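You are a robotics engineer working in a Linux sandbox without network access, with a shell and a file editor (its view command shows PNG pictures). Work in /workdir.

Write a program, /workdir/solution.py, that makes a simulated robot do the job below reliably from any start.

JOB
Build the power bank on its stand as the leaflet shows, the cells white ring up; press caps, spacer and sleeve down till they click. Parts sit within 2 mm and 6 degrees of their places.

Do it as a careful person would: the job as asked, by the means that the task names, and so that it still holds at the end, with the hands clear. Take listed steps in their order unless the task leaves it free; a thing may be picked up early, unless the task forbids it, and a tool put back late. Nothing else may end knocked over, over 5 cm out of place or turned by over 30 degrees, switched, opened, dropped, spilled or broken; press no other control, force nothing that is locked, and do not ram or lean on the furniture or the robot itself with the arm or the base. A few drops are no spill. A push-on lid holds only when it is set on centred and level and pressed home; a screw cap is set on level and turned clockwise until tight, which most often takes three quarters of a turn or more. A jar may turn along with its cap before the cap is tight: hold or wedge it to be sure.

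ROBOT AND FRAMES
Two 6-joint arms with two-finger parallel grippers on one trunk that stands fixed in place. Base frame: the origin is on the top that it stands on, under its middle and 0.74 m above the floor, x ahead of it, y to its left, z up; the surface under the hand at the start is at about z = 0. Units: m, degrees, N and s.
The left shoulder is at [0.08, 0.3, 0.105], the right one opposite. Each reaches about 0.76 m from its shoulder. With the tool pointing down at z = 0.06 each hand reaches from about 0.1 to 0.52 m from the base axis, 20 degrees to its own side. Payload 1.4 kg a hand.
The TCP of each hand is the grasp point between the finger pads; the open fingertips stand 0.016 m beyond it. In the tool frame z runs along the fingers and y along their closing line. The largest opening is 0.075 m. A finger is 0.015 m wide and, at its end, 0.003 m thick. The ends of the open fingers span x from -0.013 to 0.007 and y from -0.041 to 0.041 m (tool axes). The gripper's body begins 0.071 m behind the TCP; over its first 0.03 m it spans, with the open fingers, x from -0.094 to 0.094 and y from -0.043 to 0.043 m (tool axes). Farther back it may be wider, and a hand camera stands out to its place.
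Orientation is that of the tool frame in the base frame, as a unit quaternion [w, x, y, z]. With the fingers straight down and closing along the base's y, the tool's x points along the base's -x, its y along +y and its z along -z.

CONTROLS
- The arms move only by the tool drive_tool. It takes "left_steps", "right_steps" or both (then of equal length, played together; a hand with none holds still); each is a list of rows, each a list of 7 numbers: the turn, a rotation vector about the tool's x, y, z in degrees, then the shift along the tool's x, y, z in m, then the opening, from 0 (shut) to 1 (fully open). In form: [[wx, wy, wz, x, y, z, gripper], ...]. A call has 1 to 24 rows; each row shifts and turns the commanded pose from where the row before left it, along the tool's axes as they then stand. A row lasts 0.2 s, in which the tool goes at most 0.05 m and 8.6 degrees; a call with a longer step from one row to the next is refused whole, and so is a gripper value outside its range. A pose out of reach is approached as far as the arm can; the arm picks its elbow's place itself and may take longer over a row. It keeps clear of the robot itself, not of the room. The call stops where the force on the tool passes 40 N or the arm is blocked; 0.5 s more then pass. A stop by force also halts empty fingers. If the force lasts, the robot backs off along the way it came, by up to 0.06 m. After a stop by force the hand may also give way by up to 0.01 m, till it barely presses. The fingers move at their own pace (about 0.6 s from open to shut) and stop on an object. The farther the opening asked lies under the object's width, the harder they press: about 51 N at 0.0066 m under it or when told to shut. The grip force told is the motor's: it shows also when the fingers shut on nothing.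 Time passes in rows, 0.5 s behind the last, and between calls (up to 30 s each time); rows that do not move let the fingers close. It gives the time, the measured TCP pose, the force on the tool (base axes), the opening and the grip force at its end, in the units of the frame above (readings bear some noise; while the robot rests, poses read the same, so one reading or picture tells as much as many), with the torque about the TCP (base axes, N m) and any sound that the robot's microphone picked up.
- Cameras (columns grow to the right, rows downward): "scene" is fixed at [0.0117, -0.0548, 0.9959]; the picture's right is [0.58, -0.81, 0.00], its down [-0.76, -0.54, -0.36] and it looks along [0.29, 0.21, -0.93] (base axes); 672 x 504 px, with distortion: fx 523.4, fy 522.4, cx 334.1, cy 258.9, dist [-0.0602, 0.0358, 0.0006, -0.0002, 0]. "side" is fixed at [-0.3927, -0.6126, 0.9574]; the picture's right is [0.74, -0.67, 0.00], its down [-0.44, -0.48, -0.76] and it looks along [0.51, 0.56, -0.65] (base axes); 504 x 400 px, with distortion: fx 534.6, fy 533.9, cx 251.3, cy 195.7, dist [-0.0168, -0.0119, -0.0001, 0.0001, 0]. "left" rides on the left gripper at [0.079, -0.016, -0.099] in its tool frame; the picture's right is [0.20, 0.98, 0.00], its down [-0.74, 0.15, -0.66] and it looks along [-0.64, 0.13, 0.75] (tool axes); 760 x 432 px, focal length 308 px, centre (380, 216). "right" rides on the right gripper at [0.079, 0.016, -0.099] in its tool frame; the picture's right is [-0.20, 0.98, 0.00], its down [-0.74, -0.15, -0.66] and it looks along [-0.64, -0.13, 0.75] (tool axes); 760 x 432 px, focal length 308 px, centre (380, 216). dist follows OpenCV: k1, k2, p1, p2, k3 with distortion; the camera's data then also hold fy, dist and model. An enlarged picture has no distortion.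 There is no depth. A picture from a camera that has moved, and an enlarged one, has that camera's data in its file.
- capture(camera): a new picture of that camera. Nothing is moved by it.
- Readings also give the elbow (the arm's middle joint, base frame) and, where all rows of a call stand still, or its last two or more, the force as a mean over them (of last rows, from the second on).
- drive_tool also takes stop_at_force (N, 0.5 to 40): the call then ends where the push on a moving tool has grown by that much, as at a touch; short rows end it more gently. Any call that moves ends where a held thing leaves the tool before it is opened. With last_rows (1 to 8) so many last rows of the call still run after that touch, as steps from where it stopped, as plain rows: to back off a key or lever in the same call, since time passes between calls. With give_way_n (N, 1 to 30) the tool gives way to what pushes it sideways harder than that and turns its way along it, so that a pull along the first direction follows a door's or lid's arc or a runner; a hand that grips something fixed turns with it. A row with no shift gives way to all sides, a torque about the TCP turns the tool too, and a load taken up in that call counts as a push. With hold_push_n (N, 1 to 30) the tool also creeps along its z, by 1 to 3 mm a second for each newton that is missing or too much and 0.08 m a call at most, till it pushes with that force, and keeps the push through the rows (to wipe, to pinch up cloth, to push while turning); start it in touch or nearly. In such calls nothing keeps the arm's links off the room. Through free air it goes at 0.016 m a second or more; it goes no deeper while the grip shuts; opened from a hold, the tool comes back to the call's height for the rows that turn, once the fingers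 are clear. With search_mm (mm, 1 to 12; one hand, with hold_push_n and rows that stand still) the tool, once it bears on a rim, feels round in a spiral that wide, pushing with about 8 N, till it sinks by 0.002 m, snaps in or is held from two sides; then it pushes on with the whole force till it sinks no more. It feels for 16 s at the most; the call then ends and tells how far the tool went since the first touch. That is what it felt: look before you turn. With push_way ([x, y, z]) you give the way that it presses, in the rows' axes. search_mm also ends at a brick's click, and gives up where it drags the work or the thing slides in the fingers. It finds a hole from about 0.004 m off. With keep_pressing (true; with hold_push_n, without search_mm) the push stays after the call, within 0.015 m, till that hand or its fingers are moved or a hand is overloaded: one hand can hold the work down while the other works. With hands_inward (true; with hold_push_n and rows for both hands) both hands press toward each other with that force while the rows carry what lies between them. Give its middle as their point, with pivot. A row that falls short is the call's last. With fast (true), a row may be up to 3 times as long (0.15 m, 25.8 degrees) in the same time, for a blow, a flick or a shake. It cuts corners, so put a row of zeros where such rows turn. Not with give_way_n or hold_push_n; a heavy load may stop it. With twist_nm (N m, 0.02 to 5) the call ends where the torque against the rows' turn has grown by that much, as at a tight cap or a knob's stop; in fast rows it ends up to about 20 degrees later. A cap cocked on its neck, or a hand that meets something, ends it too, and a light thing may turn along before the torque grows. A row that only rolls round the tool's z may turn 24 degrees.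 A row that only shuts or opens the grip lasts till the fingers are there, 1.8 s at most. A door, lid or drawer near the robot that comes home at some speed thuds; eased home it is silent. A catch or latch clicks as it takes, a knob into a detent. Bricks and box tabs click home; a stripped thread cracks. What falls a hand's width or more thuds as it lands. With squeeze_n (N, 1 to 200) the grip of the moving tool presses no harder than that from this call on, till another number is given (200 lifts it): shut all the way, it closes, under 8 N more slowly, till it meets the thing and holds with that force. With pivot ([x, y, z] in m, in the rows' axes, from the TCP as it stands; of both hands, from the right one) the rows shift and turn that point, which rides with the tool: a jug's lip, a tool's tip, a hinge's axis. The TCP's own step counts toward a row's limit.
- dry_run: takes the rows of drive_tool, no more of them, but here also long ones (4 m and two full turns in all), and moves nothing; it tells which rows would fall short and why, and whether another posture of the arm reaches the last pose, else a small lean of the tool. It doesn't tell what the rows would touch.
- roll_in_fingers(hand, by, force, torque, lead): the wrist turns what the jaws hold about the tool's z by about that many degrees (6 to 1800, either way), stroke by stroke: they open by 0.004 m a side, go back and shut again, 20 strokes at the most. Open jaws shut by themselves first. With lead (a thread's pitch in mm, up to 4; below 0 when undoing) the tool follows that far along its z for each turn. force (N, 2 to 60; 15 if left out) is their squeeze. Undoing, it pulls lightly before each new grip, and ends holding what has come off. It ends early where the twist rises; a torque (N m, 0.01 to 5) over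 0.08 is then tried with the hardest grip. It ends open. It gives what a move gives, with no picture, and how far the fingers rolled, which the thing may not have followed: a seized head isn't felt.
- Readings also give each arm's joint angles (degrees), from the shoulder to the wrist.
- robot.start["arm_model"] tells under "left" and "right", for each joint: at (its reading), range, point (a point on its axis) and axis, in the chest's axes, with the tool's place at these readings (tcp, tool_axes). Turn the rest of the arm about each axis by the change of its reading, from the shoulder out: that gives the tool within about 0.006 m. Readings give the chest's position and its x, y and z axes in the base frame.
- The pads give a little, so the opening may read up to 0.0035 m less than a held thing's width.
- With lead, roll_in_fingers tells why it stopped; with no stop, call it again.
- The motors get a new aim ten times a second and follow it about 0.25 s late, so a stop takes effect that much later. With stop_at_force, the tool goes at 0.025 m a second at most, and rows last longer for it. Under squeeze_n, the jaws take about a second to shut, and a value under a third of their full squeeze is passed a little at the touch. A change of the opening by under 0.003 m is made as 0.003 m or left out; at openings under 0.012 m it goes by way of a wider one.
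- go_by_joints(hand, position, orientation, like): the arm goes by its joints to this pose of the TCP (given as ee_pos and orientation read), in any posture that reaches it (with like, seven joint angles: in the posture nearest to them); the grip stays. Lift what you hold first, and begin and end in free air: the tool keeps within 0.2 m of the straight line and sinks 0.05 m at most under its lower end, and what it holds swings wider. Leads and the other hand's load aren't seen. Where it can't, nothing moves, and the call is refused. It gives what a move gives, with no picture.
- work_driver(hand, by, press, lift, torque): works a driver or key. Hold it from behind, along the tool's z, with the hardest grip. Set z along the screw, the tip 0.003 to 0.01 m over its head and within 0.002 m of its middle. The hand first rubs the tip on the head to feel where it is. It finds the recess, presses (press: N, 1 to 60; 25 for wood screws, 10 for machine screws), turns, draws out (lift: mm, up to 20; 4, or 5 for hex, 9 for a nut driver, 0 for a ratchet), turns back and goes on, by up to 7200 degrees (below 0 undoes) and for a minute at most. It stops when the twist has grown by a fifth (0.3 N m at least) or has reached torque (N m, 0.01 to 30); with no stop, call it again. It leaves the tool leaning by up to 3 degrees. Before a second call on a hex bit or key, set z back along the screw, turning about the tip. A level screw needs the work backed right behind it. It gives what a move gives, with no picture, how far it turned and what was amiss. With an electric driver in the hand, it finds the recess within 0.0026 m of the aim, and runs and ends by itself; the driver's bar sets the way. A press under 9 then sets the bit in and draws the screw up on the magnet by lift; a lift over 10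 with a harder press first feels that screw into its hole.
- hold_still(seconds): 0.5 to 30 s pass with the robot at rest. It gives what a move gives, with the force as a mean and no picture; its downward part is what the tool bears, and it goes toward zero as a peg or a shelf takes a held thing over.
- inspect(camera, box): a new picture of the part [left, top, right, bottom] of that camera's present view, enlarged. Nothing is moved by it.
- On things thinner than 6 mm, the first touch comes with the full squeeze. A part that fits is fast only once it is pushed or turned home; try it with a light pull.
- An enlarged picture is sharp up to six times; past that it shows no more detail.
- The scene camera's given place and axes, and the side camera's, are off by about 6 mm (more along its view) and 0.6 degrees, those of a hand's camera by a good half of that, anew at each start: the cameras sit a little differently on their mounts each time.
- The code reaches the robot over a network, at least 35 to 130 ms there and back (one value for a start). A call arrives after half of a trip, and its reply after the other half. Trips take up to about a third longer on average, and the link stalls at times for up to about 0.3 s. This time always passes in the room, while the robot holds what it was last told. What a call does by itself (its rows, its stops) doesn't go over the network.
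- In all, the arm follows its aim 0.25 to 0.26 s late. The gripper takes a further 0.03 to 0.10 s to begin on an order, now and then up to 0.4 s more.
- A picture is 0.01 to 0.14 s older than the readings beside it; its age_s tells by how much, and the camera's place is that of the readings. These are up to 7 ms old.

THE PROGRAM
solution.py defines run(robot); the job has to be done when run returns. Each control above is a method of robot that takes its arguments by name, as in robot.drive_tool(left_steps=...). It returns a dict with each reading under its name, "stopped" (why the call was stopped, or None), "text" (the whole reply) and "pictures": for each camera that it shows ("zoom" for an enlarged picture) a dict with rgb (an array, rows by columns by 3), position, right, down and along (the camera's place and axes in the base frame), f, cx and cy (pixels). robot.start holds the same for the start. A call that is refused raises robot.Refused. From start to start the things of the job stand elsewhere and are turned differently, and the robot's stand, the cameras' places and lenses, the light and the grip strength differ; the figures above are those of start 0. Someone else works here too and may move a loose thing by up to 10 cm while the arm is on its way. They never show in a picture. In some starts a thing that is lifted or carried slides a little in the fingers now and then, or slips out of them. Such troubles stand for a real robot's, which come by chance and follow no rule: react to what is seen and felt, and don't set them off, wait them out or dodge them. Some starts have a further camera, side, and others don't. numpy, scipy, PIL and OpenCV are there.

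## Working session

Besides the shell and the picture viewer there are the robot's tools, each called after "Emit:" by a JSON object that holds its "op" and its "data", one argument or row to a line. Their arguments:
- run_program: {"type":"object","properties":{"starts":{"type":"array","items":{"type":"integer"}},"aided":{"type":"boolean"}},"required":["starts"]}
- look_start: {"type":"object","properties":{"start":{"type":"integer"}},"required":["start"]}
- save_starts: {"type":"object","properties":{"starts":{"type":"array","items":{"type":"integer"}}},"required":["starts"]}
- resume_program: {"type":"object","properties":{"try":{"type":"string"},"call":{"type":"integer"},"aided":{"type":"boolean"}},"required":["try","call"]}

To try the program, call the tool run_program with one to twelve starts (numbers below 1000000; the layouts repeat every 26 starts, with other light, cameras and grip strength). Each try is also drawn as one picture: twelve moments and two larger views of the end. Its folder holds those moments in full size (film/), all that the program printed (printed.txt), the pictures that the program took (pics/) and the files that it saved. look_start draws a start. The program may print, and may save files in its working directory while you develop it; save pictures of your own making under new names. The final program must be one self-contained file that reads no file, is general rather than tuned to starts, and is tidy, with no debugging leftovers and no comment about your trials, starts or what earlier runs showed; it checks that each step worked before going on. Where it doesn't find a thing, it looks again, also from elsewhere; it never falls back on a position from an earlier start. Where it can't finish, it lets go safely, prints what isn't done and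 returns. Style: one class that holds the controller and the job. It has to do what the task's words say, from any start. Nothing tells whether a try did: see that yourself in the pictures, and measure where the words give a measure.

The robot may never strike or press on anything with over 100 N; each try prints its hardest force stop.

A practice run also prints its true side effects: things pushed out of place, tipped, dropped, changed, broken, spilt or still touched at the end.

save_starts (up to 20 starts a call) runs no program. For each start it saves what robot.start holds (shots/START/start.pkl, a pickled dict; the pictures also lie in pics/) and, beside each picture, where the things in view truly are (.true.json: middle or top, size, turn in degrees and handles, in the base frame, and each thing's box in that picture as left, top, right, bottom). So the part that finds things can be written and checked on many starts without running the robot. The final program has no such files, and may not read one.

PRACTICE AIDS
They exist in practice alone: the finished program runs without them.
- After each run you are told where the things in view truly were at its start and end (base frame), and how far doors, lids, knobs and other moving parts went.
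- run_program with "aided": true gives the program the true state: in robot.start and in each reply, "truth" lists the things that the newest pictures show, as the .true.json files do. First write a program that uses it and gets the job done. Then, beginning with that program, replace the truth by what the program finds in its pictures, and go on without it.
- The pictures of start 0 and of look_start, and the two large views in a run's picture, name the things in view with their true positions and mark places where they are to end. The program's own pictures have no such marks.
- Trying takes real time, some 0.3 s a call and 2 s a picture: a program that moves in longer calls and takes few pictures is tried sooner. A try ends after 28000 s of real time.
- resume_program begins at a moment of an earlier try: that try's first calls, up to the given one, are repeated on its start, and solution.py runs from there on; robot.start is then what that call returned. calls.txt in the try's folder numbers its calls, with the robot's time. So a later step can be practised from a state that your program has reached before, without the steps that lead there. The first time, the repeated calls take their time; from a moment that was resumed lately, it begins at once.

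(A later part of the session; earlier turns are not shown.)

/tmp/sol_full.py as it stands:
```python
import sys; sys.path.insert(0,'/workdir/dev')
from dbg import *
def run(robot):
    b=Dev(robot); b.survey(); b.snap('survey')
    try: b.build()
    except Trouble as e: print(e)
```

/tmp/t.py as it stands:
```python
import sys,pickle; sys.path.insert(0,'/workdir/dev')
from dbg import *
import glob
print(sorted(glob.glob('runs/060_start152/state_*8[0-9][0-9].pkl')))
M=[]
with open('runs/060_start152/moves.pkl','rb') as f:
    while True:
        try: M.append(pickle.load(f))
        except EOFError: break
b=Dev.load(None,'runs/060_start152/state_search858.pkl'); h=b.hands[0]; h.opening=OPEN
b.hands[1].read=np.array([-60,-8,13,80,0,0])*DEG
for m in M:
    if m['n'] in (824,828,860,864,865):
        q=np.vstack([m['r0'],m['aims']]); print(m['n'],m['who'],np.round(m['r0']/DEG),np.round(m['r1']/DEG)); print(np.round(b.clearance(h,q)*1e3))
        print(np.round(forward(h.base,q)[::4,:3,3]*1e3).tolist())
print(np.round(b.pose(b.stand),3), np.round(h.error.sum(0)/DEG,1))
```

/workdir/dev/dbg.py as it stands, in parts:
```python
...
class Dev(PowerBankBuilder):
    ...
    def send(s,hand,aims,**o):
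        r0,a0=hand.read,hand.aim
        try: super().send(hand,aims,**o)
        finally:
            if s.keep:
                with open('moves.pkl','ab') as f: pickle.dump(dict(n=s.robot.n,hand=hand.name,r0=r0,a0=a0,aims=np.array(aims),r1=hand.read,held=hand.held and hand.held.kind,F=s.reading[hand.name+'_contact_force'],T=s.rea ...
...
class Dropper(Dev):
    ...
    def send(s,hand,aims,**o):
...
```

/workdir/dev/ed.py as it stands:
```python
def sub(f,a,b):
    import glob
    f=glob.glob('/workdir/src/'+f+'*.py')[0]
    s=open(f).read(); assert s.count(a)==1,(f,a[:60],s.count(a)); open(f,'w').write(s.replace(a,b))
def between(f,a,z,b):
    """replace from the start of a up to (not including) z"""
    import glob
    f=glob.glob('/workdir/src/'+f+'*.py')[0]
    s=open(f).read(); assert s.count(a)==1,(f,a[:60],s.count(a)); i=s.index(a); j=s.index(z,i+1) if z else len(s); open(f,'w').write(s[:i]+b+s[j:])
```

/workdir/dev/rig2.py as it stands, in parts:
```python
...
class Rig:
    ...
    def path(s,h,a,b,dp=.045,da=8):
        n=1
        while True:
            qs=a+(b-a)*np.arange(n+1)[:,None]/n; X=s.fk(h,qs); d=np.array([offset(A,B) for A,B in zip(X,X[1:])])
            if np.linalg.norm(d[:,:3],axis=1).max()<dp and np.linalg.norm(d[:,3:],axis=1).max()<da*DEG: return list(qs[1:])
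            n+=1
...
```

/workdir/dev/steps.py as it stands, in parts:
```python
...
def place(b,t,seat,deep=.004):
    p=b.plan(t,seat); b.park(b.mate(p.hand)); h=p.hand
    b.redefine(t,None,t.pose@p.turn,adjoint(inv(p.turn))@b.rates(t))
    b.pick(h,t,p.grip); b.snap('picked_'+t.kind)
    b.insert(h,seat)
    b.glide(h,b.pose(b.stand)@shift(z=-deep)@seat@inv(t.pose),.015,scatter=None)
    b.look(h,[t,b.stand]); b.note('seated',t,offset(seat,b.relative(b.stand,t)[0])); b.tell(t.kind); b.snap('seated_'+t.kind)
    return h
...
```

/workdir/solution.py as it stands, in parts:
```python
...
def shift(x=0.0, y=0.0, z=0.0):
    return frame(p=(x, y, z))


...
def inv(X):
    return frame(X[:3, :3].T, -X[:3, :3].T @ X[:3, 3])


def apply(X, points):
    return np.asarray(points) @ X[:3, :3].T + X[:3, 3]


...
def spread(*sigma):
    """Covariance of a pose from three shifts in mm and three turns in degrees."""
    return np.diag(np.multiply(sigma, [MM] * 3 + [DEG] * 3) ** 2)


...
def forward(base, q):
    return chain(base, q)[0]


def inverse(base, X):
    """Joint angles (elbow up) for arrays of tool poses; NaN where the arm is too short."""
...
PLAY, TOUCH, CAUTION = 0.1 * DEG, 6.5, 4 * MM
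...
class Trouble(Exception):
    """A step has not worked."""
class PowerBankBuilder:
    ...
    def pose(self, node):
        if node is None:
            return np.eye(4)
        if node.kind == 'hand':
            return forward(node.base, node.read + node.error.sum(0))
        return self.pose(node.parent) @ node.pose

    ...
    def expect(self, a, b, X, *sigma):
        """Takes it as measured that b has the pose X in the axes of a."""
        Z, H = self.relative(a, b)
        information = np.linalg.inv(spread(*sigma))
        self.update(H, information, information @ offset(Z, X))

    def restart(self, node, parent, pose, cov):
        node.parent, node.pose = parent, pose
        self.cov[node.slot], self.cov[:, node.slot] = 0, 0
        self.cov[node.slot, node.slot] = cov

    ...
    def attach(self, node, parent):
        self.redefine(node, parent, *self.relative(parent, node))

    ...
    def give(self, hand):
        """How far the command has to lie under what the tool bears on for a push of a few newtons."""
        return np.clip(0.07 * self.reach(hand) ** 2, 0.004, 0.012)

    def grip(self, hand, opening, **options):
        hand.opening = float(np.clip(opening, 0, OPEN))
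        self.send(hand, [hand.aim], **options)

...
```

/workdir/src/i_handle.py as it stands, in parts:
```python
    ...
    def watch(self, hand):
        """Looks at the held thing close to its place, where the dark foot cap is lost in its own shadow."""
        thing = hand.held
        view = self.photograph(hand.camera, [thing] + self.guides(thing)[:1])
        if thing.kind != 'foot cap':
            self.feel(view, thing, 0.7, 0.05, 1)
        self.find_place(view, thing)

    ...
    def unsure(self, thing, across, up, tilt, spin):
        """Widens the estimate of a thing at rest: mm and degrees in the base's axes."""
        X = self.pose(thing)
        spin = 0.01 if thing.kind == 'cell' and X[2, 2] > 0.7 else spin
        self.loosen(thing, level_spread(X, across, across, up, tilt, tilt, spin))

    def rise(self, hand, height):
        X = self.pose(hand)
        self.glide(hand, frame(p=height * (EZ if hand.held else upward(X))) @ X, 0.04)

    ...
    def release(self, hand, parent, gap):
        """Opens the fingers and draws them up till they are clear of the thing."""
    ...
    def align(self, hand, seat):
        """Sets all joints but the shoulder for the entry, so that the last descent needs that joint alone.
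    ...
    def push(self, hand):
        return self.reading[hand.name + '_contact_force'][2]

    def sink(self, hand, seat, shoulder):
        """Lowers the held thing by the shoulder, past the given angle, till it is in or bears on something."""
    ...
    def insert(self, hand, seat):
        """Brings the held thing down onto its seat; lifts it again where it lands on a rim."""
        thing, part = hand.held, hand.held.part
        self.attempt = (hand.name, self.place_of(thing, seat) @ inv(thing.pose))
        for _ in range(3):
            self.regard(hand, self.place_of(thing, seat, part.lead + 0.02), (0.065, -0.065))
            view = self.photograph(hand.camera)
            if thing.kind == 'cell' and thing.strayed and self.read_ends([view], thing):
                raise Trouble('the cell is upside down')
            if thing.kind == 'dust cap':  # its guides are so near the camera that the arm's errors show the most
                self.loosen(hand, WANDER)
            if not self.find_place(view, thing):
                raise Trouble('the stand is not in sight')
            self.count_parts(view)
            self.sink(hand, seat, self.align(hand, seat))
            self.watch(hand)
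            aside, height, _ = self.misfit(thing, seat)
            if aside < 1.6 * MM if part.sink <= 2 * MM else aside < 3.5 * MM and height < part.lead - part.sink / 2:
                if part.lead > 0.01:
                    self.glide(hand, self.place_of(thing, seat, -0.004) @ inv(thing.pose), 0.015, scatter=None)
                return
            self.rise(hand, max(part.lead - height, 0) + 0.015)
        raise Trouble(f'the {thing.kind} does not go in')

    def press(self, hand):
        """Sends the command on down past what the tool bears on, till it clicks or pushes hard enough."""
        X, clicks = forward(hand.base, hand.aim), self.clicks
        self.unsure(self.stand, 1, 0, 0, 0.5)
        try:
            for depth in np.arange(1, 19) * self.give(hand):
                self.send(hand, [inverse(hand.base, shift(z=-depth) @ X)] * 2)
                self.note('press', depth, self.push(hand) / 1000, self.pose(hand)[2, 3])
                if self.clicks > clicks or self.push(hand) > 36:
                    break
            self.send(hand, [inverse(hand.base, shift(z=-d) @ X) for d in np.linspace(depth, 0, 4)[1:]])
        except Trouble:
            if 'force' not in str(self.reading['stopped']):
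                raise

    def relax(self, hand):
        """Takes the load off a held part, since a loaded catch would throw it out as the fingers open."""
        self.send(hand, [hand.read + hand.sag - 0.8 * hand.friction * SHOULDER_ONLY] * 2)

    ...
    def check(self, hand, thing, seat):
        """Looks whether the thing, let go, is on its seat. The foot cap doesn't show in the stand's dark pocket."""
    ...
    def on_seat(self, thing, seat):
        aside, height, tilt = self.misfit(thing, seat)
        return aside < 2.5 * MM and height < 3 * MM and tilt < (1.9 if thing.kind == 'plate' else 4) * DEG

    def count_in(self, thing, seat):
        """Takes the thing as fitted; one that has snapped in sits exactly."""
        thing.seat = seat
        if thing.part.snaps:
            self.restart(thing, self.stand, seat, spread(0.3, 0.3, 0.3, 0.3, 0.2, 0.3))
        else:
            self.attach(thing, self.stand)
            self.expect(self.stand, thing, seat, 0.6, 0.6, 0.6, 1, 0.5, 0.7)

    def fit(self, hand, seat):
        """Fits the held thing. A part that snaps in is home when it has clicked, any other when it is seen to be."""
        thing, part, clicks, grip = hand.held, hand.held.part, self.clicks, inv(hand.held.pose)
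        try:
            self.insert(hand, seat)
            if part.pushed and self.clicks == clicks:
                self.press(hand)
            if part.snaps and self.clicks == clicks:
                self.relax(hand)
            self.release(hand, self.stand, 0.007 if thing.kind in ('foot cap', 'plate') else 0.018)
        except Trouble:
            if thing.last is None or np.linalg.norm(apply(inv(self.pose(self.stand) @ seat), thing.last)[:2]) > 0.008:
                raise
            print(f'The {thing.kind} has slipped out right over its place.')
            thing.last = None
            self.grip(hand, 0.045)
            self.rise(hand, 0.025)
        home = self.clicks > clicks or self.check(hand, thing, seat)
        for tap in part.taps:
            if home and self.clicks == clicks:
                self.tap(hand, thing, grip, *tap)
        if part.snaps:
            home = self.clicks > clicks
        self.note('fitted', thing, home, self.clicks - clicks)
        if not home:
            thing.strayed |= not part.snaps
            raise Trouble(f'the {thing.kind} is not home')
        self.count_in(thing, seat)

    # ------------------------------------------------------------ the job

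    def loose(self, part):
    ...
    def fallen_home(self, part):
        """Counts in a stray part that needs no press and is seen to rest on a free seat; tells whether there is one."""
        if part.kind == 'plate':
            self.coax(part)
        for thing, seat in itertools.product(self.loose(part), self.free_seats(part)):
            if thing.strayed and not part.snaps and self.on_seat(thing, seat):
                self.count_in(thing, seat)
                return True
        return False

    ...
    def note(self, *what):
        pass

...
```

```bash
cd /workdir; cat src/h_plan.py; cat dev/make.py | head -60
```

```text
    # ------------------------------------------------------------ choosing grips

    def joint_costs(self, hand, X, rise):
        """How near to its limits the arm comes as it lowers the tool to the poses X from so much higher."""
        q = np.array([inverse(hand.base, shift(z=z) @ X) for z in {0, rise}]) - hand.error.sum(0)
        room, elbow = slack(q).min(0), np.nan_to_num(q[..., 2]).min(0)
        costs = 50 * (room < 2.5 * DEG) + excess(9 * DEG - room, 4 * DEG) + excess(-35 * DEG - elbow, 10 * DEG)
        costs += excess(-np.sign(hand.base[1]) * np.nan_to_num(q[0, ..., 0]) - 92 * DEG, 7 * DEG)
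        for Y in (Y for name, Y in self.failures if name == hand.name):
            costs += 6 * np.exp(-np.sum(((X - Y) / [0.3, 0.3, 0.3, 0.03]) ** 2, (-1, -2)))
        return costs

    def strain(self, X, rise):
        """For each hand, how awkward it is to work at the poses X."""
        lowest = (X[..., 2, :3] @ HAND_CORNERS.T).min(-1) + X[..., 2, 3]
        shared = (np.arccos(np.clip(-X[..., 2, 2], -1, 1)) / (22 * DEG)) ** 2 + excess(0.012 - lowest, 0.002)
        radii = [np.linalg.norm(X[..., :2, 3] - hand.base[:2], axis=-1) for hand in self.hands]
        return np.array([shared + self.joint_costs(hand, X, rise) + excess(0.17 - r, 0.04) + excess(r - 0.33, 0.12)
                         for hand, r in zip(self.hands, radii)])

    def crowding(self, X, rise, costs, near, widths, margin=0.0):
        """The costs of the tool poses X, raised for the lack of room round the hand when it is so wide open."""
        limit = min(150, costs.min() + 50)
        for hand, cost in zip(self.hands, costs):
            usable = cost < limit
            for width in np.unique(np.broadcast_to(widths, cost.shape)[usable]):
                these = usable & (widths == width)
                q = np.stack([inverse(hand.base, shift(z=z) @ X[these]) for z in {0, rise}]) - hand.error.sum(0)
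                room = self.clearance(hand, q, near, width).min(0) - margin
                cost[these] += excess(0.004 - room, 0.004) + excess(-room, 0.002)
            cost[~usable] += 300
        return costs

    def free_seats(self, part):
        """The seats that a kind of part has still to fill, each both ways round."""
        filled = [t.seat[0, 3] for t in self.built(part.kind)]
        return np.array([seat @ flip for seat in part.seats if seat[0, 3] not in filled for flip in FLIPS])

    def seat_costs(self, thing):
        """The free seats, and their costs by hand and grip. A row fills toward the camera."""
        part, seats = thing.part, self.free_seats(thing.part)
        filled = np.array([t.seat[0, 3] for t in self.built(part.kind)])
        X = self.pose(self.stand) @ seats[:, None] @ part.grips[part.fitting]
        costs = np.full((2, len(seats), len(part.grips)), np.inf)
        costs[..., part.fitting] = self.crowding(X, part.lead, self.strain(X, part.lead + 0.012),
                                                 self.built() + [thing], part.widths[part.fitting])
        for k, seat in enumerate(seats):
            ahead = -seat[0, 0] * (filled - seat[0, 3]) > 0
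            behind = -seat[0, 0] * (seats[::2, 0, 3] - seat[0, 3]) < 0
            costs[:, k] += (3 * ahead.any() + behind.sum()) * (part.kind == 'cell')
        return seats, costs

    def table_room(self, thing, places, floor=0.0):
        """How much bare table the thing has round it at each of the poses."""
        outline = placed(places, load_balls(np.eye(4), thing.shape))
        outline[..., 2] = floor + 0.005
        bare = distance_transform_edt(~self.cards) * GRID
        room = np.minimum(room_distance(self.room(), outline), room_distance(bare[..., None], outline))
        room = np.minimum(room, mount_distance(outline) - 0.025)
        for other in self.others(thing):
            margin = 0.01 * (other.shape.high[2] > 0.05 or other is self.stand and not floor)
            room = np.minimum(room, self.distance(other, outline) - margin)
        return room.min(1)

    def free_spots(self, thing, rests):
        """Poses for the thing on the bare table, the place of each, and a cost for tightness and detour."""
        points = FEET[::5, ::5].reshape(-1, 3)
        points = points[(points[:, 0] > 0.1) & (points[:, 0] < 0.44) & (np.abs(points[:, 1] - 0.12) < 0.45)]
        places = np.array([shift(*point) @ rest for point in points for rest in rests])
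        room = self.table_room(thing, places)
        poses = [(k, places[k] @ T) for k in np.flatnonzero(room > 0.012) for T in symmetries(thing.kind, places[k])]
        if not poses:
            raise Trouble(f'there is no room to set the {thing.kind} down')
        owners = np.array([k for k, _ in poses], int)
        detour = sum(np.linalg.norm(places[:, :2, 3] - self.pose(end)[:2, 3], axis=1) for end in (thing, self.stand))
        return np.array([X for _, X in poses]), owners, excess(0.04 - room[owners], 0.012) + 4 * detour[owners]

    def pinching(self, thing, X):
        """For each grip, the cost of fingertips that would close on something under the thing, or come down on it."""
        def depth(widths, back):
            middle = X[..., :3, 3] + X[..., :3, 2] * (TIP - back)
            tips = middle + np.multiply.outer([-0.5, 0.5], X[..., :3, 1] * widths[:, None])
            return -np.min([self.distance(other, tips) for other in self.others(thing)], (0, 1))

        closed, opened = depth(thing.part.widths, 0), depth(thing.part.widths + 0.021, 4 * MM)
        return np.minimum(excess(closed, 0.5 * MM), 20) + np.minimum(excess(opened, 0.5 * MM), 30)

    def pick_costs(self, thing, poses, skews):
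        """How awkward it is to pick the thing up, by hand, pose of the thing, skew of the fingers and grip.
        A thin edge that lies right on its floor only stays in the fingers when it is taken at its middle."""
        part, top = thing.part, apply(self.pose(thing), thing.shape.corners)[:, 2].max()
        X = poses[:, None, None] @ part.grips @ SKEWS[:skews, None]
        costs = self.strain(X, 0.025) + part.costs + SKEW_COSTS[:skews, None] + self.pinching(thing, X)
        costs += excess(self.floor(thing) - MM - tip_height(X, part.widths), MM)
        costs += excess(tip_height(X, -part.widths) + 3 * MM - top, 0.5 * MM)
        if self.flush(thing) and self.pose(thing)[2, 2] > 0.7:
            costs += (part.widths > 0.015) * (10 * part.costs + (X[..., 2, 0] / 0.15) ** 2)
        near = [thing] + self.built() * (thing.parent is self.stand)
        return self.crowding(X, 0.025, costs, near, part.widths + 0.014)

    def flush(self, thing):
        """Whether a thing's edge hardly stands up from its floor."""
        edge = apply(self.pose(thing), thing.shape.bodies[0][0])[:, 2].max()
        return edge < self.floor(thing) + 4.5 * MM and thing.shape.high[0] > 0.02

    def plan(self, thing, reluctance=0):
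        """How to pick a thing up, all that follows counted in: hand, turn of its axes, grip, the skew of the
        fingers, and the seat if it can go straight there. The reluctance is an extra cost of any detour."""
        part, turns = thing.part, symmetries(thing.kind, self.pose(thing))
        seats, sets = self.seat_costs(thing)
        direct = sets.min(1)
        for skews in (1, 1 if thing.kind == 'cell' else len(SKEWS)):
            picks = self.pick_costs(thing, self.pose(thing) @ turns, skews)
            straight = picks[:, :, 0] + direct[:, None]
            if straight.min() < 9:
                break
        onward = np.full_like(direct, PASSING + direct.min())
        if straight.min() > 9:
            upright = part.upright
            relays = self.relays(thing, part.grips[upright], picks.min((1, 2))[:, upright], direct[:, upright])[1]
            onward[:, upright] = np.minimum(onward[:, upright], relays.min(1))
        total = picks + onward[:, None, None] + reluctance
        total[:, :, 0] = np.minimum(total[:, :, 0], straight)
        h, t, s, k = np.unravel_index(total.argmin(), total.shape)
        fumbles = sum(self.distance(thing, X[:3, 3]) < 0.025 for _, X in self.failures)
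        return Record(thing=thing, hand=self.hands[h], turn=turns[t], grip=part.grips[k], width=part.widths[k],
                      skew=SKEWS[s], cost=total.min(), effort=picks[h, t, s, k] + 6 * fumbles,
                      seat=seats[sets[h, :, k].argmin()] if straight.min() == total.min() else None)

    def rake_starts(self, thing, way):
        """Poses of the closed fingers for raking the thing along the way, and what their slant costs. They
        go behind the thing, but onto the middle of the plate, which is too flat to be pushed by its edge."""
        X, starts, fingers = self.pose(thing), RAKES.copy(), placed(RAKES, CLOSED_FINGERS)
        if thing.kind == 'plate':
            starts[:, :3, 3] += apply(X, thing.shape.middle)
            return starts, 10 * (1 + starts[:, 2, 2])
        corners, floor = apply(X, thing.shape.corners), self.floor(thing)
        middle = apply(X, thing.shape.middle) * [1, 1, 0] + EZ * floor
        ahead = np.where(fingers[..., 2] + floor < corners[:, 2].max() + 2 * MM, fingers @ way, -1).max(1)
        starts[:, :3, 3] += middle + np.outer(((corners - middle) @ way).min() - ahead - 5 * MM, way)
        return starts, (ahead / 0.01) ** 2 + 40 * (1 - (unit(RAKES[:, :2, 1]) @ way[:2]) ** 2)

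    def way_in(self, plate, seat):
        """How to rake the plate, by whichever half is farther off, to its seat: the hand, its pose at the plate,
        and the shift, which is longer by what the arm yields."""
        X, goal = self.pose(plate), self.place_of(plate, seat)
        half = max(plate.shape.middle + np.outer(ROW[1::2] * MM, EX), key=lambda p: np.linalg.norm(apply(goal - X, p)))
        starts, way = frame(p=apply(X, half)) @ RAKES, apply(goal - X, half) * [1, 1, 0]
        costs = self.strain(starts, 0.03) + 30 * (1 + starts[:, 2, 2])
        costs = self.crowding(starts, 0.03, costs, [plate] + self.built(), 2 * MM)
        h, k = np.unravel_index(costs.argmin(), costs.shape)
        return self.hands[h], inv(X) @ starts[k], frame(p=way + 13 * MM * unit(way))

    def way_out(self, thing, limit):
        """The best way, if one costs less than the limit, to rake a low thing with the closed fingers to where it
        is easy to grip however it then is turned: the hand, its pose at the thing, and the shift."""
        X, floor, best = self.pose(thing), self.floor(thing), None
        heights, middle = apply(X, thing.shape.corners)[:, 2] - floor, apply(X, thing.shape.middle) * [1, 1, 0]
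        if heights.min() > 3 * MM or heights.max() > 0.03:
            return None
        for way in (rot(EZ * a * DEG) @ EX for a in range(0, 360, 15)):
            starts, slant = self.rake_starts(thing, way)
            costs = self.crowding(starts, 0.03, self.strain(starts, 0.03) + slant, [thing], 2 * MM)
            chosen = np.argsort(costs.min(0))[:20]
            for length in (0.025, 0.06, 0.1, 0.14)[not floor:]:
                path = np.array([frame(p=way * along) for along in np.linspace(0, length, 6)])
                passes, room = path[1:, None] @ starts[chosen], self.table_room(thing, path @ X, floor)
                tight = excess(min(room[0], 0.008) - room.min(), 3 * MM) + excess(0.04 - room[-1], 0.015)
                total = costs[:, chosen] + tight + 15 * length
                if total.min() < limit:
                    ends = np.array([flat(*middle + way * length, a * DEG) @ frame(p=-middle) @ X
                                     for a in range(0, 360, 45)])
                    total += self.pick_costs(thing, ends, 1).min((0, 2, 3)).reshape(2, -1).min(0).clip(0, 40).mean()
                    total += self.crowding(passes, 0.03, self.strain(passes, 0.03) / 2, [thing], 2 * MM).max(1)
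                if total.min() < limit:
                    h, k = np.unravel_index(total.argmin(), total.shape)
                    limit, best = total.min(), (self.hands[h], inv(X) @ starts[chosen[k]], path[-1])
        self.note('WAYOUT', thing, limit / 1000, best and best[0].name, best and best[2][:3, 3])
        return best

    def relays(self, thing, grips, picks, direct):
        """Spots at which the thing may change hands or grips, up to twice, and the cost from there on by hand
        and grip. The room round the hand is only worked out for the places that would be chosen."""
        rests = [turn(EZ, a * DEG) for a in range(0, 1 if thing.kind == 'cell' else 180, 30)]
        if self.pose(thing)[2, 2] < 0.7 and thing.kind in ('cell', 'dust cap'):
            rests += [turn(EZ, a * DEG) @ thing.part.rests[1] for a in range(0, 360, 30)]
        spots, owners, tight = self.free_spots(thing, rests)
        X = spots[:, None] @ grips
        costs, checked = self.strain(X, 0.025), set()
        for _ in range(25):
            onward = direct
            for _ in range(2):
                resting = np.full(owners.max() + 1, np.inf)
                np.minimum.at(resting, owners, (costs + onward[:, None]).min((0, 2)))
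                relays = costs + (resting[owners] + tight + 6)[:, None]
                onward = np.minimum(direct, relays.min(1))
            place = owners[(relays + picks[:, None]).min((0, 2)).argmin()]
            if place in checked:
                break
            checked.add(place)
            here = owners == place
            costs[:, here] = self.crowding(X[here], 0.025, costs[:, here], [thing], thing.part.widths.max() + 0.014)
        return spots, relays

    def resting_spot(self, hand):
        """Where to stand the held thing so that it can be fetched again, and the cost of that detour."""
        thing, upright, h = hand.held, hand.held.part.upright, int(hand is self.hands[1])
        grips = np.vstack([thing.part.grips[upright], [inv(thing.pose)]])
        picks, direct = np.full((2, 2, len(grips)), np.inf)
        picks[h, -1], direct[:, :-1] = 0, self.seat_costs(thing)[1].min(1)[:, upright]
        spots, relays = self.relays(thing, grips, picks, direct)
        return spots[relays[h, :, -1].argmin()], relays[h, :, -1].min() - direct.min()

    def easy_spot(self, hand):
        """Where to lay the held thing down whichever way up the hand can, though upright is best."""
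        thing = hand.held
        rests = [np.eye(4), resting(thing.kind, EX, 180)] + thing.part.rests[1:] * (thing.kind != 'sleeve')
        rests = [turn(EZ, a * DEG) @ rest for a in range(0, 360, 30) for rest in rests]
        spots, _, tight = self.free_spots(thing, rests)
        X = spots @ inv(thing.pose)
        costs = self.strain(X, 0.025) + tight + 10 * (1 - spots[:, 2, 2])
        costs[int(hand is self.hands[0])] = np.inf
        return spots[self.crowding(X, 0.025, costs, [thing], self.width(hand) + 0.014).min(0).argmin()]

    def meeting(self, giver):
        """The giver's pose in the air at which the other hand can take the held thing from above, and that
        hand's grip and width."""
        thing, part, taker = giver.held, giver.held.part, self.mate(giver)
        turns = symmetries(thing.kind, np.eye(4))
        grips = (turns[:, None] @ part.grips[part.upright] @ shift(z=0.1 * thing.shape.high[0])).reshape(-1, 4, 4)
        widths, extras = (np.tile(values[part.upright], len(turns)) for values in (part.widths, part.costs))
        theirs, costs = hand_balls(giver, self.width(giver)), []
        for grip, width in zip(grips, widths):
            ours = np.vstack([hand_balls(taker, width + wider) for wider in (0, 0.012, 0.024)])
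            apart = np.linalg.norm(placed(thing.pose @ grip, ours)[:, None] - theirs[:, :3], axis=-1)
            gap = (apart - ours[:, 3:].sum(1)[:, None] - theirs[:, 3:].sum(1)).min()
            costs.append(excess(0.008 - gap, 0.003) + excess(-gap, MM) + excess(tilt_of(grip @ DOWN), 15 * DEG))
        costs = extras + costs
        chosen = np.argsort(costs)[:40]
        X = MEETINGS[:, None] @ thing.pose @ grips[chosen]
        costs = costs[chosen] + self.joint_costs(giver, MEETINGS, 0)[:, None] + np.maximum(
            self.joint_costs(taker, X, 0), self.joint_costs(taker, X @ shift(z=-0.07), 0))
        best = np.unravel_index(np.argsort(costs, None)[:3000], costs.shape)
        for hand, poses in ((giver, MEETINGS[best[0]]), (taker, X[best])):
            q = inverse(hand.base, poses) - hand.error.sum(0)
            room = self.clearance(hand, q, width=OPEN)
            costs[best] += excess(0.03 - room, 0.01) + excess(-room, 0.002) + np.sum(np.nan_to_num(q) ** 2, 1)
        m, k = (index[costs[best].argmin()] for index in best)
        self.note('meeting', MEETINGS[m][:3, 3], costs[m, k] / 1000, grips[chosen[k]][:3, 3])
        if costs[m, k] > 60:
            raise Trouble(f'the {thing.kind} cannot change hands')
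        return MEETINGS[m], grips[chosen[k]], widths[chosen[k]]

    def hook_costs(self, sleeve, X):
        """By hand, dip and pinch, the cost of hooking the top end of the sleeve as it lies at pose X."""
        costs = np.maximum(self.strain(X @ BEFORE, 0.03), self.strain(X @ TIPPED, 0.02)) + HOOK_COSTS
        for poses in (X @ BEFORE, X @ HOOKED):
            costs = self.crowding(poses, 0.02, costs, [sleeve], 0.034)
        return costs

    def turning_spot(self, hand, pinch):
        """Where and with which dip to lay down the sleeve, pinched at its foot, so that its top can be hooked."""
        sleeve, h = hand.held, int(hand is self.hands[1])
        spots, _, tight = self.free_spots(sleeve, [turn(EZ, a * DEG) @ sleeve.part.rests[1] for a in range(0, 360, 30)])
        here = self.strain(spots[:, None] @ ENDS[1] @ HOOKED[:, pinch], 0.06)[h] + HOOK_COSTS[:, pinch]
        there = self.strain(spots[:, None] @ HOOKED[1], 0.06) + HOOK_COSTS[1]
        options = []
        for k in np.argsort(here.min(1) + there.min((0, 2)) + tight)[:16]:
            costs = self.hook_costs(sleeve, spots[k] @ ENDS[1])[h, :, pinch]
            options.append((costs.min() + self.hook_costs(sleeve, spots[k]).min() + tight[k], k, costs.argmin()))
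        _, k, dip = min(options)
        self.note('turning', spots[k][:3, 3], min(options)[0] / 1000)
        return spots[k], dip

"""make.py [out] : concatenates src/ into one file without the logging hook"""
import glob,re,sys,ast
s=''.join(open(f).read() for f in sorted(glob.glob('/workdir/src/*.py')))
s=s.replace("\n    def note(self, *what):\n        pass\n","")
s=re.sub(r"^ *self\.note\(.*\)\n","",s,flags=re.M)
assert 'note(' not in s
ast.parse(s)
open(sys.argv[1] if len(sys.argv)>1 else '/workdir/solution.py','w').write(s)
print(len(s.splitlines()),'lines; longest',max(map(len,s.splitlines())))
```

```bash
cd /workdir; cat runs/06[0-5]_start*/log.txt | grep -a " fitted " | sed -E 's/^.* fitted //' | awk '{$1=$1};1' | sed -E 's/\[.*\]//' | sort | uniq -c | sort -k2 | head -40; grep -a "fitted\|press" runs/065_start208/log.txt | tail -22 | cut -c1-140; grep -n "clicks" src/*.py | cut -c1-150; cat dev/sol_full.py | head -30
```

```text
      1 board False 0
     23 board True 0
     23 bridge True 0
      1 cell False 0
    115 cell True 0
     67 dust cap False 0
     44 dust cap True 1
     36 foot cap True 1
     11 plate False 0
     26 plate True 0
      1 sleeve False 0
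     23 sleeve True 1
      7 spacer False 0
     33 spacer True 1
     23 top cap True 1
233 fitted cell True 0
283 fitted bridge True 0
305 fitted board True 0
332 press 12.00 4.70 80.44
333 press 24.00 9.30 80.06
334 press 36.00 12.60 78.10
335 press 48.00 17.20 77.00
338 fitted sleeve True 1
369 press 5.02 9.50 125.32
370 press 10.03 11.00 125.35
371 press 15.05 13.90 125.12
372 press 20.07 16.70 124.97
373 press 25.09 19.50 124.31
376 fitted top cap True 1
413 press 4.47 9.90 128.78
414 press 8.95 12.60 128.66
415 press 13.42 14.80 127.78
418 fitted dust cap True 1
544 press 5.81 7.50 129.80
545 press 11.62 10.20 128.91
546 press 17.44 13.60 127.75
549 fitted dust cap True 1
src/g_class.py:21:        self.field, self.clicks, self.failures, self.attempt, self.caution = None, 0, [], None, CAUTION
src/g_class.py:570:        self.clicks += reading['text'].count('snap')
src/i_handle.py:380:        """Sends the command on down past what the tool bears on, till it clicks or pushes hard enough."""
src/i_handle.py:381:        X, clicks = forward(hand.base, hand.aim), self.clicks
src/i_handle.py:387:                if self.clicks > clicks or self.push(hand) > 36:
src/i_handle.py:441:        thing, part, clicks, grip = hand.held, hand.held.part, self.clicks, inv(hand.held.pose)
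src/i_handle.py:444:            if part.pushed and self.clicks == clicks:
src/i_handle.py:446:            if part.snaps and self.clicks == clicks:
src/i_handle.py:456:        home = self.clicks > clicks or self.check(hand, thing, seat)
src/i_handle.py:458:            if home and self.clicks == clicks:
src/i_handle.py:461:            home = self.clicks > clicks
src/i_handle.py:462:        self.note('fitted', thing, home, self.clicks - clicks)
import sys; sys.path.insert(0,'/workdir/dev')
from dbg import *
class Full(Dev):
    def build(s): s.snap('survey'); super().build()
def run(robot):
    Full(robot).run()
```

```bash
cd /workdir; grep -ac "fitted dust cap False" runs/06[0-5]_start*/log.txt | grep -v ":0" | tr '\n' ' '; echo; grep -ac "not in sight" runs/0[5-6]*_start*/printed.txt | grep -v ":0" | tr '\n' ' '; echo; cat dev/dbg.py | head -90
```

```text
runs/060_start130/log.txt:10 runs/060_start131/log.txt:6 runs/060_start132/log.txt:6 runs/060_start133/log.txt:6 runs/060_start148/log.txt:6 runs/060_start150/log.txt:6 runs/060_start151/log.txt:6 runs/060_start152/log.txt:4 runs/060_start153/log.txt:6 runs/060_start154/log.txt:5 runs/060_start155/log.txt:6 
runs/053_start59/printed.txt:1 runs/053_start72/printed.txt:1 runs/054_start86/printed.txt:1 runs/054_start91/printed.txt:1 runs/056_start125/printed.txt:1 runs/056_start129/printed.txt:1 runs/059_start140/printed.txt:1 runs/065_start156/printed.txt:1 runs/065_start208/printed.txt:2 runs/066_start217/printed.txt:13 runs/066_start218/printed.txt:2 
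from lib import *
import lib,os
U=np.array([MM]*3+[DEG]*3)
class Counter:
    def __init__(s,robot,n=0): s._r=robot; s.n=n; s.start=robot.start; s.Refused=robot.Refused; s.last=robot.start; s.truth={}
    def __getattr__(s,k):
        f=getattr(s._r,k)
        def g(**kw):
            s.n+=1; r=f(**kw)
            if r.get('truth'): s.seen=r['truth']
            if 'text' in r and k not in('inspect','capture'):
                t=[l for l in r['text'].split('\n') if not l.startswith(('left_','right_','chest','clock','truth','stops so far')) and 'allow a turn' not in l]
                if any(t): LOG('   TEXT',' | '.join(t)[:300])
            return r
        return g
_log=[None]
def LOG(*a):
    if _log[0] is None: _log[0]=open('log.txt','w')
    print(*a,file=_log[0],flush=True)
def f2(a,n=2): return '['+' '.join(f'{x:.{n}f}' for x in np.ravel(a))+']'
def pack(v): return Record(**{**{k:x for k,x in v.__dict__.items() if k not in('tints','coarse')},'image':cv2.imencode('.jpg',np.clip(v.image*.8,0,255).astype(np.uint8),[1,97,cv2.IMWRITE_JPEG_SAMPLING_FACTOR,cv2.IMWRITE_JPEG_SAMPLING_FACTOR_444])[1]})
class Dev(PowerBankBuilder):
    keep=True
    def __init__(s,robot):
        super().__init__(Counter(robot)); s.obs=[]
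    def note(s,what,*a):
        n=s.robot.n
        if what in('observe','fingers','adopt'):
            view,thing,Z,fit,good=a
            LOG(n,what,thing.kind,getattr(view.camera,'name','kept'),'f%d'%view.f,'OK' if good else 'NO',*(['None'] if fit is None else ['m%.2f s%.2f'%(fit.match,fit.share),f2(offset(Z,fit.pose)/U,1)]))
            if s.keep and view.image.shape[0]<1000:
                if not hasattr(view,'id'):
                    view.id=len(glob.glob('view*.jpg')); cv2.imwrite('view%03d.jpg'%view.id,np.clip(view.image[...,::-1]*.8,0,255).astype(np.uint8),[1,96])
                with open('obs.pkl','ab') as f: pickle.dump(dict(n=n,id=view.id,f=view.f,centre=view.centre,kind=thing.kind,Z=Z,fit=fit,good=good,held=any(thing.parent is h for h in s.hands),built=getattr(thing,'seat',None) is not None,
                    blockers=[(Y,next((k for k in MODELS if MODELS[k] is m),None) or m.bodies[0][0][0,1]*2-.00036,g) for Y,m,g in (s.blockers(view,thing,Z) if what!='fingers' else [])]),f)
        elif what=='closeup':
            if s.keep:
                s.views=[pack(v) for v in a[1]+a[2]+a[3]]; s.extra=(s.things.index(a[0]) if False else [t is a[0] for t in s.things].index(True),a[4],s.true(a[0])); s.snap('close%d'%n); s.views=None
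        elif what=='route': LOG(n,'route',a[0].name,'%.1f'%(a[1]*1e3),f2(np.array(a[2])[:,:3]/DEG,0))
        elif what=='plan':
            l=a[0]; g=s.pose(l.thing)@l.turn@l.grip@l.skew; LOG(n,'PLAN',l.thing.kind,f2(s.pose(l.thing)[:3,3]*1e3,0),'tilt %.0f'%(tilt_of(s.pose(l.thing))/DEG),l.hand.name,'w%.0f'%(l.width*1e3),'skew',f2(rotvec(l.skew[:3,:3])[::2]/DEG,0),'tip',f2(apply(l.grip,EZ*TIP)*1e3,0),'lean %.0f roll %.0f cost %.1f'%(np.arcsin(-g[2,0])/DEG,np.arcsin(g[2,1])/DEG,l.cost),'seat %.0f/%d'%(l.seat[0,3]*1e3,l.seat[0,0]) if l.seat is not None else 'aside')
        elif what=='misfit': LOG(n,what,a[0].kind,f2(a[1]/U,1),'F',f2([s.push(h) for h in s.hands if h.held],1))
        elif what=='done': s.tell(a[0].kind); s.snap('%s%d'%(a[0].kind.replace(' ',''),len(s.built(a[0].kind))))
        else: LOG(n,what,*[x.kind if hasattr(x,'kind') else f2(x/U) if np.shape(x)==(6,) else f2(x*1e3,0) if np.shape(x)==(3,) else '%.2f'%(x*1e3) if isinstance(x,float) else x for x in a])
    def follow(s,hand,goals,scatter=2.,**o):
        r0=hand.read
        try: super().follow(hand,goals,scatter,**o)
        finally: LOG(s.robot.n,'   mv',hand.name[0],len(goals),'t%.0f'%s.reading['clock'],'d',f2((goals[-1]-r0)/DEG,1),'miss',f2((hand.read-goals[-1])/DEG),'F',f2(s.reading[hand.name+'_contact_force'],1))
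    def send(s,hand,aims,**o):
        r0,a0=hand.read,hand.aim
        try: super().send(hand,aims,**o)
        finally:
            if s.keep:
                with open('moves.pkl','ab') as f: pickle.dump(dict(n=s.robot.n,hand=hand.name,r0=r0,a0=a0,aims=np.array(aims),r1=hand.read,held=hand.held and hand.held.kind,F=s.reading[hand.name+'_contact_force'],T=s.reading[hand.name+'_torque'],who=[sys._getframe(k).f_code.co_name for k in (1,2,3,4)],stop=s.reading['stopped'],sag=hand.sag,fr=hand.friction,t=s.reading['clock']),f)
    def search(s,views):
        if not isinstance(s.robot,Record):
            s.views=[pack(v) for v in views]
            s.snap('search%d'%s.robot.n); s.views=None
        return super().search(views)
    def true(s,t):
        T=[u for u in getattr(s.robot,'seen',None) or [] if KIND.get(u['name'])==t.kind]
        if not T or t.pose is None: return None
        c=apply(s.pose(t),t.shape.middle); u=min(T,key=lambda u:np.linalg.norm(c-u['centre']))
        LOG('   TRUTH',t.kind,f2(np.array(u['centre'])*1e3,0),'z',u['foot_top_z'],'yaw',u['yaw'],'tilt',u.get('tilt'),'| est',f2(c*1e3,0),'yaw %.0f tilt %.0f'%(yaw_of(s.pose(t))/DEG,tilt_of(s.pose(t))/DEG)); return u
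    def identify(s,t,*a):
        r=super().identify(t,*a); LOG(s.robot.n,'IDENT',r); s.true(t); return r
    def tell(s,*kinds):
        T=getattr(s.robot,'seen',None)
        if not T: return
        st=[t for t in T if 'stand' in t['name']]
        if st: s.tstand=st[0]
        S=inv(flat(*s.tstand['centre'][:2],0,s.tstand['yaw']*DEG))
        for t in T:
            c=apply(S,t['centre'])
            if KIND.get(t['name']) in kinds and np.linalg.norm(c[:2])<.07: LOG('   TRUE',KIND[t['name']],f2(c*1e3,1),t['foot_top_z'],'yaw',(t['yaw']-s.tstand['yaw']+90)%180-90,'tilt',t.get('tilt'))
    def snap(s,tag):
        r=s.robot; s.robot=None; sb=s.__dict__.pop('setbacks',None); s.n=r.n; fl=s.field; s.field=None; rd=s.reading; s.reading={k:v for k,v in rd.items() if k!='pictures'}
        pickle.dump(s.__dict__,open(f'state_{tag}.pkl','wb')); s.robot=r; s.setbacks=sb; s.field=fl; s.reading=rd; LOG('SNAP',tag,r.n)
    @classmethod
    def load(c,robot,path):
        s=c.__new__(c); s.__dict__=pickle.load(open(path,'rb')); s.robot=Counter(robot,s.n) if robot else Record(n=0)
        s.setbacks=(Trouble,np.linalg.LinAlgError)+((robot.Refused,) if robot else ())
        for t in s.things:
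            t.shape=MODELS[t.kind]; t.part=PARTS[t.kind]
            if not hasattr(t,'seat'): t.seat=np.eye(4) if t.kind=='stand' else None if not t.built else min((x@F for x in t.part.seats for F in FLIPS),key=lambda X:np.abs(X-t.pose).sum())
        if not any(t.kind=='holder' for t in s.things): s.things.insert(7,s.new_node('holder',None,None,np.eye(6),shape=MODELS['holder'],part=PARTS['holder'],seat=None,last=None))
        s.__dict__.setdefault('ribs',[]); s.__dict__.setdefault('bins',np.zeros(COLUMNS.shape[:2],bool)); s.__dict__.setdefault('clicks',0); s.__dict__.setdefault('troubles',np.zeros(16,int)); s.__dict__.setdefault('caution',.004); s.__dict__.setdefault('failures',[]); s.__dict__.setdefault('attempt',None); s.__dict__.setdefault('cards',np.zeros(COLUMNS.shape[:2],bool))
        for t in s.things: t.__dict__.setdefault('last',None); t.__dict__.setdefault('tried',[]); t.__dict__.setdefault('strayed',False)
        for h in s.hands:
            h.__dict__.setdefault('anchored',True)
```

```bash
cd /workdir; rm -rf /tmp/src_066; cp -r src /tmp/src_066
python3 - <<'E'
import sys; sys.path.insert(0,'/workdir/dev')
from ed import sub
sub('g',"self.field, self.clicks, self.failures, self.attempt, self.caution = None, 0, [], None, CAUTION","self.field, self.clicked, self.failures, self.attempt, self.caution = None, False, [], None, CAUTION")
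sub('g',"self.clicks += reading['text'].count('snap')","self.clicked |= 'snap' in reading['text']")
s=open('/workdir/src/i_handle.py').read()
a=s.index("    def press(self, hand):"); b=s.index("    def relax(self")
s=s[:a]+'''    def press(self, hand):
        """Sends the command on down past what the tool bears on, till it clicks, pushes hard enough or is stopped."""
        X = forward(hand.base, hand.aim)
        self.unsure(self.stand, 1, 0, 0, 0.5)
        try:
            for depth in np.arange(1, 19) * self.give(hand):
                self.send(hand, [inverse(hand.base, shift(z=-depth) @ X)] * 2)
                self.note('press', depth, self.push(hand) / 1000, self.pose(hand)[2, 3])
                if self.clicked or self.push(hand) > 36:
                    break
        except Trouble:
            if 'left the tool' in self.reading['text']:
                raise
            if not hand.anchored:
                return
        self.send(hand, [inverse(hand.base, shift(z=-d) @ X) for d in np.linspace(depth, 0, 4)[1:]])

'''+s[b:]
a=s.index("    def count_in(self"); b=s.index("    # ------------------------------------------------------------ the job")
s=s[:a]+'''    def count_in(self, thing, seat):
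        """Takes the thing as fitted; one that has snapped in sits exactly."""
        thing.seat, thing.last, self.clicked = seat, None, False
        if thing.part.snaps:
            self.restart(thing, self.stand, seat, spread(0.3, 0.3, 0.3, 0.3, 0.2, 0.3))
        else:
            self.attach(thing, self.stand)
            self.expect(self.stand, thing, seat, 0.6, 0.6, 0.6, 1, 0.5, 0.7)

    def set_on(self, hand, seat):
        """Puts the held thing on its seat and lets go of it, unless it slips out right there."""
        thing, part = hand.held, hand.held.part
        try:
            self.insert(hand, seat)
            if part.pushed and not self.clicked:
                self.press(hand)
            if part.snaps and not self.clicked:
                self.relax(hand)
            self.release(hand, self.stand, 0.007 if thing.kind in ('foot cap', 'plate') else 0.018)
        except Trouble:
            if thing.last is None or np.linalg.norm(apply(inv(self.pose(self.stand) @ seat), thing.last)[:2]) > 0.008:
                raise
            print(f'The {thing.kind} has slipped out right over its place.')
            thing.last = None
            self.grip(hand, 0.045)
            self.rise(hand, 0.025)

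    def fit(self, hand, seat):
        """Fits the held thing. A part that snaps in is home once it has clicked, whatever then stops the arm;
        any other is home when it is seen to be."""
        thing, part, grip, self.clicked = hand.held, hand.held.part, inv(hand.held.pose), False
        try:
            self.set_on(hand, seat)
            seated = self.clicked or self.check(hand, thing, seat)
            for tap in part.taps:
                if seated and not self.clicked:
                    self.tap(hand, thing, grip, *tap)
        except self.setbacks:
            if part.snaps and self.clicked:
                hand.held = None
                self.count_in(thing, seat)
            raise
        self.note('fitted', thing, seated, self.clicked)
        if not (self.clicked if part.snaps else seated):
            thing.strayed |= not part.snaps
            raise Trouble(f'the {thing.kind} is not home')
        self.count_in(thing, seat)

'''+s[b:]
open('/workdir/src/i_handle.py','w').write(s)
sub('i','''        """Counts in a stray part that needs no press and is seen to rest on a free seat; tells whether there is one."""''',
'''        """Counts in a part that is seen on a free seat and has clicked or needs no press; tells whether there is one."""''')
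sub('i',"if thing.strayed and not part.snaps and self.on_seat(thing, seat):","if (self.clicked if part.snaps else thing.strayed) and self.on_seat(thing, seat):")
sub('i','''            self.sink(hand, seat, self.align(hand, seat))
            self.watch(hand)
''','''            self.sink(hand, seat, self.align(hand, seat))
            if self.clicked:
                return
            self.watch(hand)
''')
E
sed -i "s/s.__dict__.setdefault('clicks',0)/s.__dict__.setdefault('clicked',False)/" dev/dbg.py; grep -n "clicks" dev/*.py | grep -v fallback | cut -c1-140; python3 dev/make.py /tmp/t.py; awk 'length>120' /tmp/t.py; cat dev/lib.py; cp dev/sol_full.py solution.py
```

```text
dev/final_v0.py:790:        self.field, self.clicks, self.failures, self.attempt = None, 0, [], None
dev/final_v0.py:1079:        self.clicks += reading['text'].count('snap')
dev/final_v0.py:1667:        """Sends the command on down past what the tool bears on, till it clicks or pushes hard enough."""
dev/final_v0.py:1668:        X, clicks = forward(hand.base, hand.aim), self.clicks
dev/final_v0.py:1674:                if self.clicks > clicks or self.push(hand) > 32:
dev/final_v0.py:1712:        thing, part, clicks, grip = hand.held, hand.held.part, self.clicks, inv(hand.held.pose)
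dev/final_v0.py:1714:        if part.press == 'held' and self.clicks == clicks:
dev/final_v0.py:1717:        home = self.clicks > clicks or self.check(hand, thing, seat)
dev/final_v0.py:1720:                if self.clicks == clicks:
dev/final_v0.py:1722:            home = self.clicks > clicks
dev/mock.py:28:    def press(s,hand): s.clicks+=1
2701 lines; longest 121
        """Counts in a part that is seen on a free seat and has clicked or needs no press; tells whether there is one."""
import glob,pickle,time,sys
import linecache
_src=''.join(open(_f).read() for _f in sorted(glob.glob('/workdir/src/*.py'))); linecache.cache['ALL']=(len(_src),None,_src.splitlines(True),'ALL'); exec(compile(_src,'ALL','exec'))
np.set_printoptions(precision=3,suppress=True,linewidth=200)
from mont import mont
from tr import truth
KIND={'steel assembly stand':'stand','black foot cap':'foot cap','copper contact plate':'plate','white cell spacer':'spacer','purple round cell':'cell','red cell bridge':'bridge','green charger board':'board','blue metal sleeve':'sleeve','grey top cap':'top cap','orange dust cap':'dust cap'}
def rpose(r,h):
    w,x,y,z=r[h+'_orientation']; return frame(Rotation.from_quat([x,y,z,w]).as_matrix(),r[h+'_ee_pos'])
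def mkview(c,gain=None):
    g=table_gain(c['rgb']) if gain is None else gain
    if g is None: g=np.ones(3,np.float32)
    return Record(image=c['rgb'].astype(np.float32)*g.astype(np.float32),f=c['f'],centre=np.array([c['cx'],c['cy']])-.5,pose=camera_pose(c),gain=g)
def draw(v,items,k=1,gamma=1):
    im=(255*np.clip(v.image[...,::-1]/255,0,1)**gamma).astype(np.uint8)
    if k!=1: im=cv2.resize(im,None,fx=k,fy=k,interpolation=cv2.INTER_CUBIC)
    im=np.ascontiguousarray(im)
    for it in items:
        X,sh=it[:2]; P=outline(v,X,sh,4/k,it[2] if len(it)>2 else ())[0]
        for p in np.round((pixels(v,apply(X,P))+.5)*k-.5).astype(int): im[p[1],p[0]]=(0,255,255)
    return im
def cropat(v,X,im,half,k=1):
    c=pixels(v,X[:3,3])*k; return cv2.getRectSubPix(im,(2*half[0],2*half[1]),(float(round(c[0])),float(round(c[1]))))
def tpose(t):
    k=KIND[t['name']]; x,y,z=t['centre']
    if k=='sleeve' and t['foot_top_z'][1]-t['foot_top_z'][0]<.05:
        return flat(x,y,.0147,t['yaw']*DEG)@turn(EX,np.pi/2)@shift(z=-.043)
    return flat(x,y,t['foot_top_z'][0],t['yaw']*DEG)
```

```bash
cd /workdir; python3 - <<'E'
import sys; sys.path.insert(0,'/workdir/dev')
from ed import sub
sub('i','"""Counts in a part that is seen on a free seat and has clicked or needs no press; tells whether there is one."""','"""Counts in a part that is seen on a free seat and has clicked or needs no press; tells if there is one."""')
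E
sed -i 's/def press(s,hand): s.clicks+=1/def press(s,hand): s.clicked=True/' dev/mock.py; grep -n "click" dev/mock.py; python3 dev/make.py /tmp/t.py
```

```text
28:    def press(s,hand): s.clicked=True
2701 lines; longest 120
```

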